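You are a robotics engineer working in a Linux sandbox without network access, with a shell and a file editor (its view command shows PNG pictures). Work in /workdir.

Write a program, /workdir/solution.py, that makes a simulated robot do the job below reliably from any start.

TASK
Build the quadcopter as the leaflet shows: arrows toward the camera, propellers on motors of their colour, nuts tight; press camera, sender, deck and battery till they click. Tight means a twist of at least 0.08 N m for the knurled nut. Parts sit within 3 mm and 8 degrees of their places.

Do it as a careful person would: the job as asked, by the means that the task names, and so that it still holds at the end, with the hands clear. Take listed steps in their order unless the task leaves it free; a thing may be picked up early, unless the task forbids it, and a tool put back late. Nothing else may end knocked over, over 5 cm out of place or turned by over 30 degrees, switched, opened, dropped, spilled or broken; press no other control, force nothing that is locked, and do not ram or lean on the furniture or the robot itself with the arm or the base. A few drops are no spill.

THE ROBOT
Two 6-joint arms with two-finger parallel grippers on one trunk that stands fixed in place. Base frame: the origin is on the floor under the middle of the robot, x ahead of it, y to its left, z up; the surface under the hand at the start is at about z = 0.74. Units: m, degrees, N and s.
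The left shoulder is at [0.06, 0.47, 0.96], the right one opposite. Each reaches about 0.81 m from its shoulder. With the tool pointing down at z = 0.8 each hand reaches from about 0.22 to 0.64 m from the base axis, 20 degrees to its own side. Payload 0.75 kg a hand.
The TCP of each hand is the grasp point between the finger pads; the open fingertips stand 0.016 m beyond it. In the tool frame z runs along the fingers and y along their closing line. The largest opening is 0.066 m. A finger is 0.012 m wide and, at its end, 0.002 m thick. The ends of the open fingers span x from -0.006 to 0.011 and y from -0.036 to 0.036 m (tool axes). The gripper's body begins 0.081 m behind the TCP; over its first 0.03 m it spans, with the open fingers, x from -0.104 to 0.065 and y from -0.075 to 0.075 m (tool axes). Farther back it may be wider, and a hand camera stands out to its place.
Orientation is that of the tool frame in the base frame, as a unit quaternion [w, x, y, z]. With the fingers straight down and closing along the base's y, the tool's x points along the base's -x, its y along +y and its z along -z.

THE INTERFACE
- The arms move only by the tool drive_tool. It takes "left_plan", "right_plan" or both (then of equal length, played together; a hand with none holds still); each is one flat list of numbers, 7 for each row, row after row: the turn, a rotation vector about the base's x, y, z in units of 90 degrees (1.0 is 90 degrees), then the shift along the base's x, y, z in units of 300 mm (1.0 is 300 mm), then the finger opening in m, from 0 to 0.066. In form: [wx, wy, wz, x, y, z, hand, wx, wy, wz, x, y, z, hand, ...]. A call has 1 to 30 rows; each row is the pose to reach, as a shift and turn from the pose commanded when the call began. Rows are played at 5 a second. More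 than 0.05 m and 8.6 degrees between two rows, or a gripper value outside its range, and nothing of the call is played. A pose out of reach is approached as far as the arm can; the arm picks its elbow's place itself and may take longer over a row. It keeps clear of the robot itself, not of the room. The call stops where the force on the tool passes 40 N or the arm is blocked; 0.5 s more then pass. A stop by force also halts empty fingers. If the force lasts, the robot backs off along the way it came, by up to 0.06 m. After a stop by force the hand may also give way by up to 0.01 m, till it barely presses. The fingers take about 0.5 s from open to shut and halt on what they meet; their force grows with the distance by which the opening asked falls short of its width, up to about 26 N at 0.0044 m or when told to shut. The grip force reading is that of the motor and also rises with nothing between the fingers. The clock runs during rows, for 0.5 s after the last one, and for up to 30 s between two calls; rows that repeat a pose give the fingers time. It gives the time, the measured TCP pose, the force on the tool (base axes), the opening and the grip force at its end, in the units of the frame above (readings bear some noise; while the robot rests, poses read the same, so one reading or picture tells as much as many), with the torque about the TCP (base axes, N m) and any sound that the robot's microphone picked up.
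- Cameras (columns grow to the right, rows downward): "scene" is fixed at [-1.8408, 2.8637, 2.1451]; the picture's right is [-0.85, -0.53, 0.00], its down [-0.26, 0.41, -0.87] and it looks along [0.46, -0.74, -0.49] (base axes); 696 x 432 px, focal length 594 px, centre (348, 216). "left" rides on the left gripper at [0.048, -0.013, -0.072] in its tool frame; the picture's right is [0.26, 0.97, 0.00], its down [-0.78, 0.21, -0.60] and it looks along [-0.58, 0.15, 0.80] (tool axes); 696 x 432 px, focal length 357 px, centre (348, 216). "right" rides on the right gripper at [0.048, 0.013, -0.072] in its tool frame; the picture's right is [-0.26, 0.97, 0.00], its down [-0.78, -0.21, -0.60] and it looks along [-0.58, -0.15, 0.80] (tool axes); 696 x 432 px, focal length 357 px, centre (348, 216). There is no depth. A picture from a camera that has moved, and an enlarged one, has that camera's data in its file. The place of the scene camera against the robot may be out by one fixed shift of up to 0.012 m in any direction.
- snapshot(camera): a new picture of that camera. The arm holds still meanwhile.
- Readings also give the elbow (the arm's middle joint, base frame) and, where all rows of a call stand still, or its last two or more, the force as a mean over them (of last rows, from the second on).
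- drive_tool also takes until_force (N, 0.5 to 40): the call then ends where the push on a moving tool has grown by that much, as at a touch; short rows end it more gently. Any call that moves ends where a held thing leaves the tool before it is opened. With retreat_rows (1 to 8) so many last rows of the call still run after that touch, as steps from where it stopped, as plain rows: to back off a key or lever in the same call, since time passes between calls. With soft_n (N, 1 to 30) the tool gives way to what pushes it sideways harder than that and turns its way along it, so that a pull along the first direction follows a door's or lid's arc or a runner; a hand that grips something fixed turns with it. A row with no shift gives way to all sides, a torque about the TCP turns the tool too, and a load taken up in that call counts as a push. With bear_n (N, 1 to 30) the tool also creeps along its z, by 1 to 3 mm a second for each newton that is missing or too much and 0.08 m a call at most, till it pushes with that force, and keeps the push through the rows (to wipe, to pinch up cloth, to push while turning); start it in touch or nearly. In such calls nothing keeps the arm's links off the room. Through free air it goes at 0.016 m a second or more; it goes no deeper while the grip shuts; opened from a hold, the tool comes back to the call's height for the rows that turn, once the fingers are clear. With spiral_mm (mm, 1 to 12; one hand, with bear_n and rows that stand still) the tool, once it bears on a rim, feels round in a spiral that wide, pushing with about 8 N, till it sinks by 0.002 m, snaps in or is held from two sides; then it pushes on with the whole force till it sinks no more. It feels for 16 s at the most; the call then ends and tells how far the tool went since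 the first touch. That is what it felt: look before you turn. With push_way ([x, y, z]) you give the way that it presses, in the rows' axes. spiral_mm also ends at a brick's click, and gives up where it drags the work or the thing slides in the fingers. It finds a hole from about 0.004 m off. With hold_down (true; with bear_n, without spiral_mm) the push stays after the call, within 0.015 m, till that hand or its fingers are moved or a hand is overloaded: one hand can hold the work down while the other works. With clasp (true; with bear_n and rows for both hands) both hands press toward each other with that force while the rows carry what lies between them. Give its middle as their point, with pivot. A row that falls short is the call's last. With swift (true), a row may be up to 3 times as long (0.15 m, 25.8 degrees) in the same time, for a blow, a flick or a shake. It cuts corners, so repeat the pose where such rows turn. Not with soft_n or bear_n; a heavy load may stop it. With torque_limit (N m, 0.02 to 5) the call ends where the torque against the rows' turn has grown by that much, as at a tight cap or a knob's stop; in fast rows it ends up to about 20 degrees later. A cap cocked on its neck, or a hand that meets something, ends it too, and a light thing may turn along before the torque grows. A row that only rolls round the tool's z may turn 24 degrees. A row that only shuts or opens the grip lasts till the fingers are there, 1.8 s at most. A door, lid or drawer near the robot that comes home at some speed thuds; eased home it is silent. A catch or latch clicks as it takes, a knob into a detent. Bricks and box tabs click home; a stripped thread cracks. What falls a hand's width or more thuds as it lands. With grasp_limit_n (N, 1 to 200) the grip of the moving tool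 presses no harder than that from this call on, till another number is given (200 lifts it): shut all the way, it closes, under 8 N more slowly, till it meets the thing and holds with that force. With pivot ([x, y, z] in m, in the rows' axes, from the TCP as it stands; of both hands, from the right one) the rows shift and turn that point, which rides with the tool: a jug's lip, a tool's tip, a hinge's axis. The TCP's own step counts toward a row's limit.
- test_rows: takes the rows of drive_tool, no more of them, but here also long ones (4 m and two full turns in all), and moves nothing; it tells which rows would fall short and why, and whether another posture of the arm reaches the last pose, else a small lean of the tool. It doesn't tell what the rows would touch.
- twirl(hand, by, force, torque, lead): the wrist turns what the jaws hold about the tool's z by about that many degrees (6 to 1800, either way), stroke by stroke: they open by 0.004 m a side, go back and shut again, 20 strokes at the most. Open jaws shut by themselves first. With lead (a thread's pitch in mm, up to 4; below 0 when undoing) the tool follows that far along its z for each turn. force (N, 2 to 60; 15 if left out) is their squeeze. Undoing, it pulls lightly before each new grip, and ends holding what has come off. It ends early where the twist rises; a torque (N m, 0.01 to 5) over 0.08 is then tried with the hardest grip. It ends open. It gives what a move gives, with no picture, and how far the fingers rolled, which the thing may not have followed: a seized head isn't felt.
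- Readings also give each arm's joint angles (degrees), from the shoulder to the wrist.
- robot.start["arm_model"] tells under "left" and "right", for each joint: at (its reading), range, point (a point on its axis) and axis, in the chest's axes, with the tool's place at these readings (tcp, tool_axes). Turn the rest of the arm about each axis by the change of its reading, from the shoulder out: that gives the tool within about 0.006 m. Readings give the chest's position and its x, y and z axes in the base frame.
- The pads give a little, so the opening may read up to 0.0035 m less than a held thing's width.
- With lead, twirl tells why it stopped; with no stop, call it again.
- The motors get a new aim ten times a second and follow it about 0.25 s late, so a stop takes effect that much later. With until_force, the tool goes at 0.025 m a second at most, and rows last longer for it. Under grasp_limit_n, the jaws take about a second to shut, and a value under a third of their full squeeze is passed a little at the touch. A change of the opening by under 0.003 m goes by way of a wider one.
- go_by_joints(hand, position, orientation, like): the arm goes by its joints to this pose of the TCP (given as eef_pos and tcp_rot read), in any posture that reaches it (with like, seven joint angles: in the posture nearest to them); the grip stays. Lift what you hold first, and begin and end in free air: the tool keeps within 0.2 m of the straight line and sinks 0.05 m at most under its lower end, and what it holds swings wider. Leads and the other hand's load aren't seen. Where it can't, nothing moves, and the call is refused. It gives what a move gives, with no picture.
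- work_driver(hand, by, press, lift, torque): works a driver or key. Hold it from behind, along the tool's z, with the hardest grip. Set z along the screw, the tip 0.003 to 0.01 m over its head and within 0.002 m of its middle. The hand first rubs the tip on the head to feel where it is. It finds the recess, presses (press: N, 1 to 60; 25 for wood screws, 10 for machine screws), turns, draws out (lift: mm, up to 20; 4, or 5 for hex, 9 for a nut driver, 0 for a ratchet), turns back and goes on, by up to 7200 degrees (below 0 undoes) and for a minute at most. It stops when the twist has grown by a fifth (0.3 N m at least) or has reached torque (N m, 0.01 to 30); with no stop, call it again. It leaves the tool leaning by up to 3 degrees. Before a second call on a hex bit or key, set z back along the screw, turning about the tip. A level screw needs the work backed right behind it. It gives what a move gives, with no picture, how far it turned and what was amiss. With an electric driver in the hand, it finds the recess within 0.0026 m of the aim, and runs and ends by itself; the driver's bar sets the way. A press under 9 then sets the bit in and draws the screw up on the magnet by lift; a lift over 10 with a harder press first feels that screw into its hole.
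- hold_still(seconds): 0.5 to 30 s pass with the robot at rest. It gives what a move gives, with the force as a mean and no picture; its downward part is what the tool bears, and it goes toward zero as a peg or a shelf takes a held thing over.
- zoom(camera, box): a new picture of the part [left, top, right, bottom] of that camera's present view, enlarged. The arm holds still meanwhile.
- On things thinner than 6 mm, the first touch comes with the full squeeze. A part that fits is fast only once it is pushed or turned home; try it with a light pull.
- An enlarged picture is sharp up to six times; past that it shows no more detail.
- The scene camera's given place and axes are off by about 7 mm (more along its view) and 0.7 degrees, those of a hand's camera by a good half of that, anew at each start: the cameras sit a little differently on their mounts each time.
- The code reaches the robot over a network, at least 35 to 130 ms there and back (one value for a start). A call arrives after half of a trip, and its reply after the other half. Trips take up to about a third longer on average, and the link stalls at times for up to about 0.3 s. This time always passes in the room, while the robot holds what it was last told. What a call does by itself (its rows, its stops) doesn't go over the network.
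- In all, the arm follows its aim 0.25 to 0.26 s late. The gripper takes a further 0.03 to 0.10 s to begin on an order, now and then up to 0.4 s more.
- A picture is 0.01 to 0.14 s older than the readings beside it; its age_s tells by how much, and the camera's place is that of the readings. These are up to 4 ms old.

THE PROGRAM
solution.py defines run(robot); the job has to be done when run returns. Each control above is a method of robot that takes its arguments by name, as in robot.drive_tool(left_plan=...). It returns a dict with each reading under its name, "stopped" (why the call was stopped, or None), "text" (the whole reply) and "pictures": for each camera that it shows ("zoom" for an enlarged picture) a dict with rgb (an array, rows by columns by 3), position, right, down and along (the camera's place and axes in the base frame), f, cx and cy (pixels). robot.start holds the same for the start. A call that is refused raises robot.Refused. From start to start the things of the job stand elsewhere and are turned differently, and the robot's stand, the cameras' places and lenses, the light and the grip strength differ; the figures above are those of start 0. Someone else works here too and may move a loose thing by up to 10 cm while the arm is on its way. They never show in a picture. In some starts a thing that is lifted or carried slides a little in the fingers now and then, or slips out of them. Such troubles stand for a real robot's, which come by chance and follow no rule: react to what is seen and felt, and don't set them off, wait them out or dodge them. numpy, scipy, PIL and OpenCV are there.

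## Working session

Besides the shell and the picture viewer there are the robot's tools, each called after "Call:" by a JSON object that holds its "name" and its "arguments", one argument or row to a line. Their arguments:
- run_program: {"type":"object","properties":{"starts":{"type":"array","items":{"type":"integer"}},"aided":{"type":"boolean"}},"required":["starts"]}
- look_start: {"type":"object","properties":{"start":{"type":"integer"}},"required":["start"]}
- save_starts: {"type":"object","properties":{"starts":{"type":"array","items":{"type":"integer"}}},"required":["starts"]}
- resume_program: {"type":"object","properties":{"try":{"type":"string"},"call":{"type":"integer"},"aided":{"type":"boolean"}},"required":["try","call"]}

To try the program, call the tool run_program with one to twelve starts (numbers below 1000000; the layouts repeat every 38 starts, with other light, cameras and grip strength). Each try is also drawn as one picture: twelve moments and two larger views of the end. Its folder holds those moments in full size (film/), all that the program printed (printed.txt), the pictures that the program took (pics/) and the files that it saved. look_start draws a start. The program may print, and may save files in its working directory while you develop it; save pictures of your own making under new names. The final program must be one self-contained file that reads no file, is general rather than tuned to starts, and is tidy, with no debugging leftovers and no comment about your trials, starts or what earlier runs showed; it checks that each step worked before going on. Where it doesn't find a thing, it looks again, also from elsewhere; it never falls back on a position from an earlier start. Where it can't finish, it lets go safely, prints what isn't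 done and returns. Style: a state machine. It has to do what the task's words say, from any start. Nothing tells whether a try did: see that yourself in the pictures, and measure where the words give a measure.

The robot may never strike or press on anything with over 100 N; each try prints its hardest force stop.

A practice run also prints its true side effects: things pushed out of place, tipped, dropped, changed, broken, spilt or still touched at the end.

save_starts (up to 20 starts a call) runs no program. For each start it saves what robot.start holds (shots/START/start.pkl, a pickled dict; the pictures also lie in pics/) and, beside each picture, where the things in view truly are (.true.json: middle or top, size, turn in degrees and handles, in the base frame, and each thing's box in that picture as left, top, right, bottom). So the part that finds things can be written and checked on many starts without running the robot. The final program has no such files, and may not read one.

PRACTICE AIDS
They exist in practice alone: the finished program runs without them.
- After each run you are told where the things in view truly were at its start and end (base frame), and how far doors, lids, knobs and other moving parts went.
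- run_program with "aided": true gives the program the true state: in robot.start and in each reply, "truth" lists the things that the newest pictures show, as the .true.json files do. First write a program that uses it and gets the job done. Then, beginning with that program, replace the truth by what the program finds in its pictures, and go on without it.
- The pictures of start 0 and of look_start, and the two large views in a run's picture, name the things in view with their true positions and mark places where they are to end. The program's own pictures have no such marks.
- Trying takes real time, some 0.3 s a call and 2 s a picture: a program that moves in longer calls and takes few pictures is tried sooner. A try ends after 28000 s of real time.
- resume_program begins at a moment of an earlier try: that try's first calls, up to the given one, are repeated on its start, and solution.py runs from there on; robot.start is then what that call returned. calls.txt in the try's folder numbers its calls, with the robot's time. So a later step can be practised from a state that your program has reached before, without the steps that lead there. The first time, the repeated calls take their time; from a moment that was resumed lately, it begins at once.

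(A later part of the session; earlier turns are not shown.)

Call:
{"name": "run_program", "arguments": {
  "starts": [1011,1066,1031,1096,1048,1063,1017,1080,1018,1070,1034,1079],
  "aided": true
}}

```text
start 1011: the program ran to its end; ended at 87 s after 74 calls; force stops 0; side effects: none; picture: runs/039_start1011/film.png
truly, at the start (base frame, m): quadcopter frame middle [0.418, -0.026, 0.763], turned -89.0 degrees; red power board middle [0.35, 0.22, 0.754], turned -2.0 degrees; orange stack spacer middle [0.42, 0.217, 0.753], turned -92.0 degrees; blue flight board middle [0.49, 0.215, 0.754], turned -92.0 degrees; purple standoff middle [0.315, 0.309, 0.758], turned 35.0 degrees; purple standoff middle [0.412, 0.106, 0.754], turned -134.0 degrees; purple standoff middle [0.578, 0.241, 0.758], turned -153.0 degrees; blue propeller middle [0.349, -0.326, 0.756], turned -87.0 degrees; green propeller middle [0.481, -0.333, 0.756], turned -98.0 degrees; blue propeller middle [0.547, -0.337, 0.756], turned -89.0 degrees; green propeller middle [0.415, -0.33, 0.756], turned -100.0 degrees; white flight camera middle [0.544, 0.208, 0.754], turned -154.0 degrees; top deck middle [0.506, 0.359, 0.757], turned -92.0 degrees; yellow flight battery middle [0.513, 0.284, 0.759], turned -92.0 degrees; knurled nut middle [0.637, -0.376, 0.746], turned 154.0 degrees; knurled nut middle [0.603, -0.074, 0.746], turned -82.0 degrees
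truly, at the end (base frame, m): quadcopter frame middle [0.418, -0.026, 0.763], turned -89.0 degrees; red power board middle [0.35, 0.22, 0.754], turned -2.0 degrees; orange stack spacer middle [0.42, 0.217, 0.753], turned -92.0 degrees; blue flight board middle [0.49, 0.215, 0.754], turned -92.0 degrees; purple standoff middle [0.412, 0.106, 0.754], turned -134.0 degrees; blue propeller middle [0.349, -0.326, 0.756], turned -87.0 degrees; green propeller middle [0.481, -0.333, 0.756], turned -98.0 degrees; blue propeller middle [0.547, -0.337, 0.756], turned -89.0 degrees; green propeller middle [0.415, -0.33, 0.756], turned -100.0 degrees; silver video sender middle [0.547, 0.002, 0.762], turned -15.0 degrees; top deck middle [0.506, 0.359, 0.757], turned -92.0 degrees; yellow flight battery middle [0.513, 0.284, 0.759], turned -92.0 degrees; knurled nut middle [0.265, -0.217, 0.746], turned -97.0 degrees; knurled nut middle [0.637, -0.376, 0.746], turned 154.0 degrees; knurled nut middle [0.603, -0.074, 0.746], turned -82.0 degrees; grey electronics tray middle [0.448, 0.286, 0.747], turned -92.0 degrees
left 19 134s cpu 9

start 1066: the program ran to its end; ended at 84 s after 72 calls; force stops 0; side effects: none; picture: runs/039_start1066/film.png
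truly, at the start (base frame, m): quadcopter frame middle [0.478, -0.093, 0.763], turned -90.0 degrees; red power board middle [0.353, 0.14, 0.754], turned -3.0 degrees; orange stack spacer middle [0.423, 0.137, 0.753], turned -93.0 degrees; blue flight board middle [0.493, 0.133, 0.754], turned -93.0 degrees; purple standoff middle [0.382, 0.087, 0.758], turned 64.0 degrees; purple standoff middle [0.394, 0.322, 0.758], turned 30.0 degrees; purple standoff middle [0.322, 0.26, 0.758], turned 135.0 degrees; blue propeller middle [0.355, -0.463, 0.756], turned -84.0 degrees; green propeller middle [0.487, -0.464, 0.756], turned -95.0 degrees; blue propeller middle [0.553, -0.464, 0.756], turned -86.0 degrees; green propeller middle [0.421, -0.463, 0.756], turned -97.0 degrees; top deck middle [0.51, 0.278, 0.757], turned -93.0 degrees; yellow flight battery middle [0.566, 0.151, 0.759], turned -179.0 degrees; knurled nut middle [0.627, -0.407, 0.746], turned 86.0 degrees; knurled nut middle [0.61, 0.011, 0.746], turned -45.0 degrees; grey electronics tray middle [0.451, 0.205, 0.747], turned -93.0 degrees
truly, at the end (base frame, m): quadcopter frame middle [0.478, -0.093, 0.763], turned -90.0 degrees; red power board middle [0.353, 0.14, 0.754], turned -3.0 degrees; orange stack spacer middle [0.423, 0.137, 0.753], turned -93.0 degrees; blue flight board middle [0.493, 0.133, 0.754], turned -93.0 degrees; blue propeller middle [0.355, -0.463, 0.756], turned -84.0 degrees; green propeller middle [0.487, -0.464, 0.756], turned -95.0 degrees; blue propeller middle [0.553, -0.464, 0.756], turned -86.0 degrees; green propeller middle [0.421, -0.463, 0.756], turned -97.0 degrees; silver video sender middle [0.292, -0.05, 0.762], turned 59.0 degrees; top deck middle [0.51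, 0.278, 0.757], turned -93.0 degrees; yellow flight battery middle [0.566, 0.151, 0.759], turned -179.0 degrees; knurled nut middle [0.627, -0.407, 0.746], turned 86.0 degrees; quadcopter leaflet middle [0.75, -0.035, 0.873], turned -90.0 degrees; grey propeller tray middle [0.455, -0.438, 0.749], turned -90.0 degrees; grey electronics tray middle [0.451, 0.205, 0.747], turned -93.0 degrees
left 19 127s cpu 8

start 1031: the program ran to its end; ended at 89 s after 74 calls; force stops 0; side effects: none; picture: runs/039_start1031/film.png
truly, at the start (base frame, m): quadcopter frame middle [0.522, -0.008, 0.763], turned 180.0 degrees; red power board middle [0.36, 0.265, 0.754], turned 0.0 degrees; orange stack spacer middle [0.43, 0.265, 0.753], turned -90.0 degrees; blue flight board middle [0.5, 0.265, 0.754], turned -90.0 degrees; purple standoff middle [0.521, 0.386, 0.758], turned 84.0 degrees; purple standoff middle [0.32, 0.454, 0.758], turned -87.0 degrees; purple standoff middle [0.596, 0.233, 0.758], turned -146.0 degrees; blue propeller middle [0.383, -0.283, 0.756], turned -83.0 degrees; green propeller middle [0.515, -0.281, 0.756], turned -94.0 degrees; blue propeller middle [0.581, -0.281, 0.756], turned -85.0 degrees; green propeller middle [0.449, -0.282, 0.756], turned -96.0 degrees; white flight camera middle [0.349, -0.088, 0.75], turned 60.0 degrees; silver video sender middle [0.392, -0.042, 0.762], turned -139.0 degrees; top deck middle [0.394, 0.494, 0.746], turned -84.0 degrees; yellow flight battery middle [0.333, 0.162, 0.755], turned 100.0 degrees; knurled nut middle [0.398, 0.141, 0.746], turned 88.0 degrees
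truly, at the end (base frame, m): quadcopter frame middle [0.522, -0.008, 0.763], turned 180.0 degrees; blue flight board middle [0.5, 0.265, 0.754], turned -90.0 degrees; blue propeller middle [0.383, -0.283, 0.756], turned -83.0 degrees; green propeller middle [0.515, -0.281, 0.756], turned -94.0 degrees; blue propeller middle [0.581, -0.281, 0.756], turned -85.0 degrees; green propeller middle [0.449, -0.282, 0.756], turned -96.0 degrees; white flight camera middle [0.349, -0.088, 0.75], turned 60.0 degrees; silver video sender middle [0.392, -0.042, 0.762], turned -139.0 degrees; top deck middle [0.394, 0.494, 0.746], turned -84.0 degrees; yellow flight battery middle [0.333, 0.162, 0.755], turned 100.0 degrees; knurled nut middle [0.398, 0.141, 0.746], turned 88.0 degrees; grey propeller tray middle [0.481, -0.257, 0.749], turned -89.0 degrees; quadcopter leaflet middle [0.75, 0.04, 0.873], turned -90.0 degrees; grey electronics tray middle [0.455, 0.335, 0.747], turned -90.0 degrees; yellow duster middle [0.641, -0.544, 0.757], its own corners [[0.705, -0.486, 0.744], [0.755, -0.559, 0.753], [0.523, -0.554, 0.741], [0.655, -0.481, 0.754]], 32% lying open
left 19 128s cpu 10

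start 1096: the program ran to its end; ended at 82 s after 72 calls; force stops 0; side effects: none; picture: runs/039_start1096/film.png
truly, at the start (base frame, m): quadcopter frame middle [0.558, 0.036, 0.763], turned -87.0 degrees; red power board middle [0.397, 0.289, 0.754], turned -8.0 degrees; orange stack spacer middle [0.467, 0.28, 0.753], turned -98.0 degrees; blue flight board middle [0.536, 0.271, 0.754], turned -98.0 degrees; purple standoff middle [0.448, 0.425, 0.758], turned 133.0 degrees; purple standoff middle [0.418, 0.527, 0.754], turned -14.0 degrees; purple standoff middle [0.61, 0.223, 0.758], turned 110.0 degrees; blue propeller middle [0.406, -0.28, 0.756], turned -84.0 degrees; green propeller middle [0.538, -0.28, 0.756], turned -95.0 degrees; blue propeller middle [0.604, -0.28, 0.756], turned -86.0 degrees; green propeller middle [0.472, -0.28, 0.756], turned -97.0 degrees; white flight camera middle [0.627, 0.272, 0.754], turned 176.0 degrees; silver video sender middle [0.355, 0.096, 0.762], turned -123.0 degrees; top deck middle [0.565, 0.413, 0.757], turned -98.0 degrees; yellow flight battery middle [0.565, 0.338, 0.759], turned -98.0 degrees; knurled nut middle [0.334, -0.079, 0.746], turned -19.0 degrees
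truly, at the end (base frame, m): quadcopter frame middle [0.558, 0.036, 0.763], turned -87.0 degrees; red power board middle [0.397, 0.289, 0.754], turned -8.0 degrees; orange stack spacer middle [0.467, 0.28, 0.753], turned -98.0 degrees; blue flight board middle [0.536, 0.271, 0.754], turned -98.0 degrees; blue propeller middle [0.406, -0.28, 0.756], turned -84.0 degrees; green propeller middle [0.538, -0.28, 0.756], turned -95.0 degrees; blue propeller middle [0.604, -0.28, 0.756], turned -86.0 degrees; white flight camera middle [0.627, 0.272, 0.754], turned 176.0 degrees; silver video sender middle [0.355, 0.096, 0.762], turned -123.0 degrees; top deck middle [0.565, 0.413, 0.757], turned -98.0 degrees; yellow flight battery middle [0.565, 0.338, 0.759], turned -98.0 degrees; grey propeller tray middle [0.505, -0.255, 0.749], turned -90.0 degrees; quadcopter leaflet middle [0.806, -0.044, 0.873], turned -91.0 degrees; grey electronics tray middle [0.501, 0.346, 0.747], turned -98.0 degrees
left 19 118s cpu 9

start 1048: the program ran to its end; ended at 86 s after 74 calls; force stops 0; side effects: none; picture: runs/039_start1048/film.png
truly, at the start (base frame, m): quadcopter frame middle [0.465, -0.09, 0.763], turned -82.0 degrees; red power board middle [0.36, 0.165, 0.754], turned 0.0 degrees; orange stack spacer middle [0.43, 0.165, 0.753], turned -90.0 degrees; blue flight board middle [0.5, 0.165, 0.754], turned -90.0 degrees; purple standoff middle [0.389, 0.259, 0.758], turned -95.0 degrees; purple standoff middle [0.538, 0.194, 0.758], turned -106.0 degrees; purple standoff middle [0.359, 0.078, 0.754], turned -2.0 degrees; blue propeller middle [0.356, -0.38, 0.756], turned -84.0 degrees; green propeller middle [0.488, -0.38, 0.756],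 turned -95.0 degrees; blue propeller middle [0.554, -0.38, 0.756], turned -86.0 degrees; green propeller middle [0.422, -0.38, 0.756], turned -97.0 degrees; white flight camera middle [0.303, -0.082, 0.75], turned -94.0 degrees; silver video sender middle [0.603, 0.025, 0.762], turned -95.0 degrees; top deck middle [0.511, 0.336, 0.755], turned -85.0 degrees; yellow flight battery middle [0.518, 0.081, 0.755], turned 91.0 degrees; knurled nut middle [0.616, -0.391, 0.746], turned 147.0 degrees
truly, at the end (base frame, m): quadcopter frame middle [0.465, -0.09, 0.763], turned -82.0 degrees; red power board middle [0.36, 0.165, 0.754], turned 0.0 degrees; orange stack spacer middle [0.43, 0.165, 0.753], turned -90.0 degrees; blue flight board middle [0.5, 0.165, 0.754], turned -90.0 degrees; blue propeller middle [0.356, -0.38, 0.756], turned -84.0 degrees; green propeller middle [0.488, -0.38, 0.756], turned -95.0 degrees; blue propeller middle [0.554, -0.38, 0.756], turned -86.0 degrees; green propeller middle [0.422, -0.38, 0.756], turned -97.0 degrees; white flight camera middle [0.303, -0.082, 0.75], turned -94.0 degrees; silver video sender middle [0.603, 0.025, 0.762], turned -95.0 degrees; top deck middle [0.511, 0.336, 0.755], turned -85.0 degrees; yellow flight battery middle [0.518, 0.081, 0.755], turned 91.0 degrees; knurled nut middle [0.616, -0.153, 0.746], turned 91.0 degrees; knurled nut middle [0.616, -0.391, 0.746], turned 147.0 degrees; knurled nut middle [0.296, -0.431, 0.746], turned 154.0 degrees; knurled nut middle [0.326, -0.143, 0.746], turned -43.0 degrees
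left 19 124s cpu 9

start 1063: the program ran to its end; ended at 87 s after 74 calls; force stops 0; side effects: none; picture: runs/039_start1063/film.png
truly, at the start (base frame, m): quadcopter frame middle [0.442, -0.066, 0.763], turned -45.0 degrees; red power board middle [0.36, 0.165, 0.754], turned 0.0 degrees; orange stack spacer middle [0.43, 0.165, 0.753], turned -90.0 degrees; blue flight board middle [0.5, 0.165, 0.754], turned -90.0 degrees; purple standoff middle [0.423, 0.286, 0.758], turned -5.0 degrees; purple standoff middle [0.57, 0.099, 0.754], turned -39.0 degrees; purple standoff middle [0.461, 0.262, 0.758], turned 139.0 degrees; blue propeller middle [0.351, -0.393, 0.756], turned -85.0 degrees; green propeller middle [0.483, -0.395, 0.756], turned -96.0 degrees; blue propeller middle [0.549, -0.396, 0.756], turned -87.0 degrees; green propeller middle [0.417, -0.394, 0.756], turned -98.0 degrees; top deck middle [0.51, 0.31, 0.757], turned -90.0 degrees; yellow flight battery middle [0.52, 0.235, 0.759], turned -90.0 degrees; knurled nut middle [0.612, -0.204, 0.746], turned -95.0 degrees; knurled nut middle [0.42, -0.486, 0.75], turned 66.0 degrees; knurled nut middle [0.341, -0.275, 0.75], turned -158.0 degrees
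truly, at the end (base frame, m): quadcopter frame middle [0.442, -0.066, 0.763], turned -45.0 degrees; red power board middle [0.36, 0.165, 0.754], turned 0.0 degrees; orange stack spacer middle [0.43, 0.165, 0.753], turned -90.0 degrees; blue propeller middle [0.351, -0.393, 0.756], turned -85.0 degrees; green propeller middle [0.483, -0.395, 0.756], turned -96.0 degrees; blue propeller middle [0.549, -0.396, 0.756], turned -87.0 degrees; green propeller middle [0.417, -0.394, 0.756], turned -98.0 degrees; top deck middle [0.51, 0.31, 0.757], turned -90.0 degrees; yellow flight battery middle [0.52, 0.235, 0.759], turned -90.0 degrees; knurled nut middle [0.612, -0.204, 0.746], turned -95.0 degrees; knurled nut middle [0.42, -0.486, 0.75], turned 66.0 degrees; knurled nut middle [0.341, -0.275, 0.75], turned -158.0 degrees; knurled nut middle [0.38, -0.259, 0.75], turned 135.0 degrees; grey propeller tray middle [0.45, -0.369, 0.749], turned -91.0 degrees; grey electronics tray middle [0.455, 0.235, 0.747], turned -90.0 degrees; quadcopter leaflet middle [0.757, -0.068, 0.873], turned -90.0 degrees
left 19 132s cpu 8

start 1017: the program ran to its end; ended at 87 s after 74 calls; force stops 0; side effects: none; picture: runs/039_start1017/film.png
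truly, at the start (base frame, m): quadcopter frame middle [0.464, 0.02, 0.763], turned 99.0 degrees; red power board middle [0.367, 0.219, 0.754], turned -2.0 degrees; orange stack spacer middle [0.437, 0.216, 0.753], turned -92.0 degrees; blue flight board middle [0.507, 0.213, 0.754], turned -92.0 degrees; purple standoff middle [0.267, 0.217, 0.754], turned 52.0 degrees; purple standoff middle [0.389, 0.449, 0.754], turned -59.0 degrees; blue propeller middle [0.362, -0.286, 0.756], turned -85.0 degrees; green propeller middle [0.494, -0.287, 0.756], turned -96.0 degrees; blue propeller middle [0.56, -0.288, 0.756], turned -87.0 degrees; green propeller middle [0.428, -0.287, 0.756], turned -98.0 degrees; white flight camera middle [0.303, -0.001, 0.75], turned -145.0 degrees; silver video sender middle [0.38, 0.402, 0.766], turned 54.0 degrees; top deck middle [0.523, 0.358, 0.757], turned -92.0 degrees; yellow flight battery middle [0.618, -0.012, 0.755], turned 0.0 degrees; knurled nut middle [0.607, -0.08, 0.746], turned -121.0 degrees; knurled nut middle [0.525, -0.163, 0.75], turned -87.0 degrees
truly, at the end (base frame, m): quadcopter frame middle [0.464, 0.02, 0.763], turned 99.0 degrees; red power board middle [0.367, 0.219, 0.754], turned -2.0 degrees; orange stack spacer middle [0.437, 0.216, 0.753], turned -92.0 degrees; blue flight board middle [0.507, 0.213, 0.754], turned -92.0 degrees; blue propeller middle [0.362, -0.286, 0.756], turned -85.0 degrees; blue propeller middle [0.56, -0.288, 0.756], turned -87.0 degrees; green propeller middle [0.428, -0.287, 0.756], turned -98.0 degrees; white flight camera middle [0.303, -0.001, 0.75], turned -145.0 degrees; top deck middle [0.523, 0.358, 0.757], turned -92.0 degrees; yellow flight battery middle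 [0.618, -0.012, 0.755], turned 0.0 degrees; knurled nut middle [0.607, -0.08, 0.746], turned -121.0 degrees; knurled nut middle [0.646, -0.356, 0.746], turned 99.0 degrees; grey propeller tray middle [0.461, -0.262, 0.749], turned -91.0 degrees; grey electronics tray middle [0.465, 0.285, 0.747], turned -92.0 degrees; quadcopter leaflet middle [0.761, -0.001, 0.873], turned -86.0 degrees
left 19 126s cpu 9

start 1080: the program ran to its end; ended at 79 s after 70 calls; force stops 0; side effects: none; picture: runs/039_start1080/film.png
truly, at the start (base frame, m): quadcopter frame middle [0.545, -0.045, 0.763], turned -60.0 degrees; red power board middle [0.41, 0.165, 0.754], turned 0.0 degrees; orange stack spacer middle [0.48, 0.165, 0.753], turned -90.0 degrees; blue flight board middle [0.55, 0.165, 0.754], turned -90.0 degrees; purple standoff middle [0.449, 0.311, 0.758], turned 149.0 degrees; purple standoff middle [0.418, 0.205, 0.758], turned 164.0 degrees; purple standoff middle [0.565, 0.269, 0.758], turned 13.0 degrees; blue propeller middle [0.406, -0.38, 0.756], turned -84.0 degrees; green propeller middle [0.538, -0.38, 0.756], turned -95.0 degrees; blue propeller middle [0.604, -0.38, 0.756], turned -86.0 degrees; white flight camera middle [0.575, 0.342, 0.754], turned 116.0 degrees; silver video sender middle [0.679, 0.155, 0.762], turned -86.0 degrees; top deck middle [0.486, 0.412, 0.746], turned -85.0 degrees; yellow flight battery middle [0.345, 0.075, 0.755], turned -110.0 degrees; knurled nut middle [0.37, -0.104, 0.746], turned 121.0 degrees; knurled nut middle [0.716, -0.436, 0.746], turned -98.0 degrees
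truly, at the end (base frame, m): quadcopter frame middle [0.545, -0.045, 0.763], turned -60.0 degrees; red power board middle [0.41, 0.165, 0.754], turned 0.0 degrees; orange stack spacer middle [0.48, 0.165, 0.753], turned -90.0 degrees; blue flight board middle [0.55, 0.165, 0.754], turned -90.0 degrees; blue propeller middle [0.406, -0.38, 0.756], turned -84.0 degrees; green propeller middle [0.538, -0.38, 0.756], turned -95.0 degrees; blue propeller middle [0.604, -0.38, 0.756], turned -86.0 degrees; green propeller middle [0.472, -0.38, 0.756], turned -97.0 degrees; white flight camera middle [0.575, 0.342, 0.754], turned 116.0 degrees; silver video sender middle [0.679, 0.155, 0.762], turned -86.0 degrees; top deck middle [0.486, 0.412, 0.746], turned -85.0 degrees; yellow flight battery middle [0.345, 0.075, 0.755], turned -110.0 degrees; knurled nut middle [0.716, -0.436, 0.746], turned -98.0 degrees; grey electronics tray middle [0.505, 0.235, 0.747], turned -90.0 degrees; grey propeller tray middle [0.505, -0.355, 0.749], turned -90.0 degrees; quadcopter leaflet middle [0.809, -0.049, 0.873], turned -92.0 degrees
left 19 120s cpu 9

start 1018: the program ran to its end; ended at 90 s after 74 calls; force stops 0; side effects: none; picture: runs/039_start1018/film.png
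truly, at the start (base frame, m): quadcopter frame middle [0.508, 0.051, 0.763], turned 80.0 degrees; red power board middle [0.36, 0.265, 0.754], turned 0.0 degrees; orange stack spacer middle [0.43, 0.265, 0.753], turned -90.0 degrees; blue flight board middle [0.5, 0.265, 0.754], turned -90.0 degrees; purple standoff middle [0.578, 0.482, 0.754], turned -62.0 degrees; blue propeller middle [0.385, -0.298, 0.756], turned -84.0 degrees; green propeller middle [0.517, -0.298, 0.756], turned -95.0 degrees; blue propeller middle [0.583, -0.299, 0.756], turned -86.0 degrees; green propeller middle [0.451, -0.298, 0.756], turned -97.0 degrees; white flight camera middle [0.432, 0.346, 0.754], turned -25.0 degrees; silver video sender middle [0.442, 0.484, 0.762], turned 37.0 degrees; top deck middle [0.51, 0.41, 0.757], turned -90.0 degrees; yellow flight battery middle [0.573, 0.3, 0.759], turned 162.0 degrees; knurled nut middle [0.356, -0.009, 0.746], turned 151.0 degrees; knurled nut middle [0.28, -0.305, 0.746], turned -90.0 degrees; knurled nut middle [0.295, -0.22, 0.746], turned -136.0 degrees
truly, at the end (base frame, m): quadcopter frame middle [0.508, 0.051, 0.763], turned 80.0 degrees; red power board middle [0.36, 0.265, 0.754], turned 0.0 degrees; orange stack spacer middle [0.43, 0.265, 0.753], turned -90.0 degrees; blue flight board middle [0.5, 0.265, 0.754], turned -90.0 degrees; purple standoff middle [0.332, 0.182, 0.754], turned 90.0 degrees; purple standoff middle [0.337, 0.054, 0.754], turned -138.0 degrees; blue propeller middle [0.385, -0.298, 0.756], turned -84.0 degrees; green propeller middle [0.517, -0.298, 0.756], turned -95.0 degrees; blue propeller middle [0.583, -0.299, 0.756], turned -86.0 degrees; green propeller middle [0.451, -0.298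, 0.756], turned -97.0 degrees; top deck middle [0.51, 0.41, 0.757], turned -90.0 degrees; yellow flight battery middle [0.573, 0.3, 0.759], turned 162.0 degrees; knurled nut middle [0.457, -0.386, 0.75], turned -67.0 degrees; grey propeller tray middle [0.484, -0.273, 0.749], turned -90.0 degrees; quadcopter leaflet middle [0.755, 0.038, 0.873], turned -92.0 degrees; grey electronics tray middle [0.455, 0.335, 0.747], turned -90.0 degrees
left 19 130s cpu 10

start 1070: the program ran to its end; ended at 83 s after 72 calls; force stops 0; side effects: none; picture: runs/039_start1070/film.png
truly, at the start (base frame, m): quadcopter frame middle [0.502, 0.06, 0.763], turned -178.0 degrees; red power board middle [0.36, 0.265, 0.754], turned 0.0 degrees; orange stack spacer middle [0.43, 0.265, 0.753], turned -90.0 degrees; blue flight board middle [0.5, 0.265, 0.754], turned -90.0 degrees; purple standoff middle [0.576, 0.276, 0.758], turned -156.0 degrees; purple standoff middle [0.481, 0.336, 0.758], turned -78.0 degrees; blue propeller middle [0.349, -0.292, 0.756], turned -87.0 degrees; green propeller middle [0.481, -0.299, 0.756], turned -98.0 degrees; blue propeller middle [0.547, -0.302, 0.756], turned -89.0 degrees; green propeller middle [0.415, -0.295, 0.756], turned -100.0 degrees; white flight camera middle [0.355, 0.122, 0.75], turned 97.0 degrees; silver video sender middle [0.541, 0.236, 0.766], turned -75.0 degrees; top deck middle [0.389, 0.526, 0.746], turned 91.0 degrees; yellow flight battery middle [0.551, 0.366, 0.759], turned 77.0 degrees; knurled nut middle [0.428, -0.082, 0.746], turned -38.0 degrees; knurled nut middle [0.563, -0.098, 0.746], turned 84.0 degrees
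truly, at the end (base frame, m): quadcopter frame middle [0.502, 0.06, 0.763], turned -178.0 degrees; red power board middle [0.36, 0.265, 0.754], turned 0.0 degrees; orange stack spacer middle [0.43, 0.265, 0.753], turned -90.0 degrees; blue flight board middle [0.5, 0.265, 0.754], turned -90.0 degrees; blue propeller middle [0.349, -0.292, 0.756], turned -87.0 degrees; green propeller middle [0.481, -0.299, 0.756], turned -98.0 degrees; blue propeller middle [0.547, -0.302, 0.756], turned -89.0 degrees; green propeller middle [0.415, -0.295, 0.756], turned -100.0 degrees; top deck middle [0.389, 0.526, 0.746], turned 91.0 degrees; yellow flight battery middle [0.551, 0.366, 0.759], turned 77.0 degrees; knurled nut middle [0.428, -0.082, 0.746], turned -38.0 degrees; knurled nut middle [0.563, -0.098, 0.746], turned 84.0 degrees; knurled nut middle [0.38, -0.159, 0.75], turned -108.0 degrees; quadcopter leaflet middle [0.747, 0.078, 0.873], turned -97.0 degrees; grey electronics tray middle [0.455, 0.335, 0.747], turned -90.0 degrees; grey propeller tray middle [0.449, -0.272, 0.749], turned -93.0 degrees
left 19 121s cpu 9

start 1034: the program ran to its end; ended at 69 s after 64 calls; force stops 0; side effects: none; picture: runs/039_start1034/film.png
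truly, at the start (base frame, m): quadcopter frame middle [0.516, -0.129, 0.763], turned 99.0 degrees; red power board middle [0.372, 0.116, 0.754], turned 2.0 degrees; orange stack spacer middle [0.442, 0.118, 0.753], turned -88.0 degrees; blue flight board middle [0.512, 0.12, 0.754], turned -88.0 degrees; purple standoff middle [0.277, 0.223, 0.754], turned 155.0 degrees; purple standoff middle [0.361, 0.297, 0.758], turned 30.0 degrees; blue propeller middle [0.383, -0.426, 0.756], turned -82.0 degrees; green propeller middle [0.515, -0.422, 0.756], turned -93.0 degrees; blue propeller middle [0.581, -0.42, 0.756], turned -84.0 degrees; green propeller middle [0.449, -0.424, 0.756], turned -95.0 degrees; top deck middle [0.518, 0.265, 0.757], turned -88.0 degrees; yellow flight battery middle [0.564, 0.191, 0.759], turned 7.0 degrees; knurled nut middle [0.409, 0.01, 0.746], turned -62.0 degrees; knurled nut middle [0.609, -0.301, 0.75], turned 154.0 degrees; knurled nut middle [0.481, -0.334, 0.75], turned -38.0 degrees; grey electronics tray middle [0.465, 0.189, 0.747], turned -88.0 degrees
truly, at the end (base frame, m): quadcopter frame middle [0.516, -0.129, 0.763], turned 99.0 degrees; red power board middle [0.372, 0.116, 0.754], turned 2.0 degrees; orange stack spacer middle [0.442, 0.118, 0.753], turned -88.0 degrees; blue flight board middle [0.512, 0.12, 0.754], turned -88.0 degrees; blue propeller middle [0.383, -0.426, 0.756], turned -82.0 degrees; green propeller middle [0.515, -0.422, 0.756], turned -93.0 degrees; blue propeller middle [0.581, -0.42, 0.756], turned -84.0 degrees; green propeller middle [0.449, -0.424, 0.756], turned -95.0 degrees; silver video sender middle [0.309, -0.169, 0.762], turned 50.0 degrees; top deck middle [0.518, 0.265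, 0.757], turned -88.0 degrees; yellow flight battery middle [0.564, 0.191, 0.759], turned 7.0 degrees; knurled nut middle [0.609, -0.301, 0.75], turned 154.0 degrees; grey electronics tray middle [0.465, 0.189, 0.747], turned -88.0 degrees; grey propeller tray middle [0.481, -0.398, 0.749], turned -88.0 degrees; quadcopter leaflet middle [0.758, -0.105, 0.873], turned -92.0 degrees
left 19 106s cpu 8

start 1079: the program ran to its end; ended at 87 s after 74 calls; force stops 0; side effects: none; picture: runs/039_start1079/film.png
truly, at the start (base frame, m): quadcopter frame middle [0.441, -0.031, 0.763], turned -102.0 degrees; red power board middle [0.36, 0.215, 0.754], turned 0.0 degrees; orange stack spacer middle [0.43, 0.215, 0.753], turned -90.0 degrees; blue flight board middle [0.5, 0.215, 0.754], turned -90.0 degrees; purple standoff middle [0.63, 0.247, 0.754], turned -151.0 degrees; purple standoff middle [0.5, 0.141, 0.754], turned -159.0 degrees; purple standoff middle [0.416, 0.308, 0.758], turned 150.0 degrees; purple standoff middle [0.313, 0.398, 0.758], turned -138.0 degrees; green propeller middle [0.479, -0.345, 0.756], turned -94.0 degrees; blue propeller middle [0.545, -0.344, 0.756], turned -85.0 degrees; green propeller middle [0.413, -0.346, 0.756], turned -96.0 degrees; white flight camera middle [0.337, 0.117, 0.75], turned 165.0 degrees; silver video sender middle [0.433, 0.117, 0.762], turned -41.0 degrees; top deck middle [0.51, 0.36, 0.757], turned -90.0 degrees; yellow flight battery middle [0.486, 0.269, 0.759], turned 89.0 degrees; knurled nut middle [0.677, -0.413, 0.746], turned -16.0 degrees
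truly, at the end (base frame, m): quadcopter frame middle [0.441, -0.031, 0.763], turned -102.0 degrees; red power board middle [0.36, 0.215, 0.754], turned 0.0 degrees; orange stack spacer middle [0.43, 0.215, 0.753], turned -90.0 degrees; blue flight board middle [0.5, 0.215, 0.754], turned -90.0 degrees; blue propeller middle [0.347, -0.347, 0.756], turned -83.0 degrees; green propeller middle [0.479, -0.345, 0.756], turned -94.0 degrees; blue propeller middle [0.545, -0.344, 0.756], turned -85.0 degrees; green propeller middle [0.413, -0.346, 0.756], turned -96.0 degrees; white flight camera middle [0.337, 0.117, 0.75], turned 165.0 degrees; top deck middle [0.51, 0.36, 0.757], turned -90.0 degrees; yellow flight battery middle [0.486, 0.269, 0.759], turned 89.0 degrees; knurled nut middle [0.677, -0.413, 0.746], turned -16.0 degrees; grey propeller tray middle [0.445, -0.321, 0.749], turned -89.0 degrees; grey electronics tray middle [0.455, 0.285, 0.747], turned -90.0 degrees; quadcopter leaflet middle [0.738, -0.04, 0.873], turned -94.0 degrees; yellow duster middle [0.641, -0.594, 0.757], its own corners [[0.704, -0.536, 0.744], [0.755, -0.61, 0.753], [0.523, -0.604, 0.741], [0.655, -0.531, 0.754]], 32% lying open
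left 19 128s cpu 8
```

```bash
cd /workdir; ls; ls runs | tail -40; wc -l src/*.py
```

```text
cache
dev
old
pics
runs
shots
solution.py
src
start0
028_start177
028_start189
029_start167
029_start177
029_start189
030_start164
030_start167
030_start177
030_start189
031_start189
031_start190
031_start191
031_start192
032_start200
032_start201
032_start202
032_start203
032_start204
032_start205
032_start206
032_start207
032_start208
032_start209
032_start210
032_start211
033_start201
033_start202
033_start206
039_start1011
039_start1017
039_start1018
039_start1031
039_start1034
039_start1048
039_start1063
039_start1066
039_start1070
039_start1079
039_start1080
039_start1096
   190 src/a_geom.py
   153 src/b_solids.py
   311 src/c_shapes.py
   260 src/d_vision.py
   171 src/e_arm.py
   249 src/f_find.py
    34 src/g_calib.py
   273 src/h_room.py
   314 src/i_plan.py
   102 src/j_hand.py
   642 src/k_job.py
  2699 total
```

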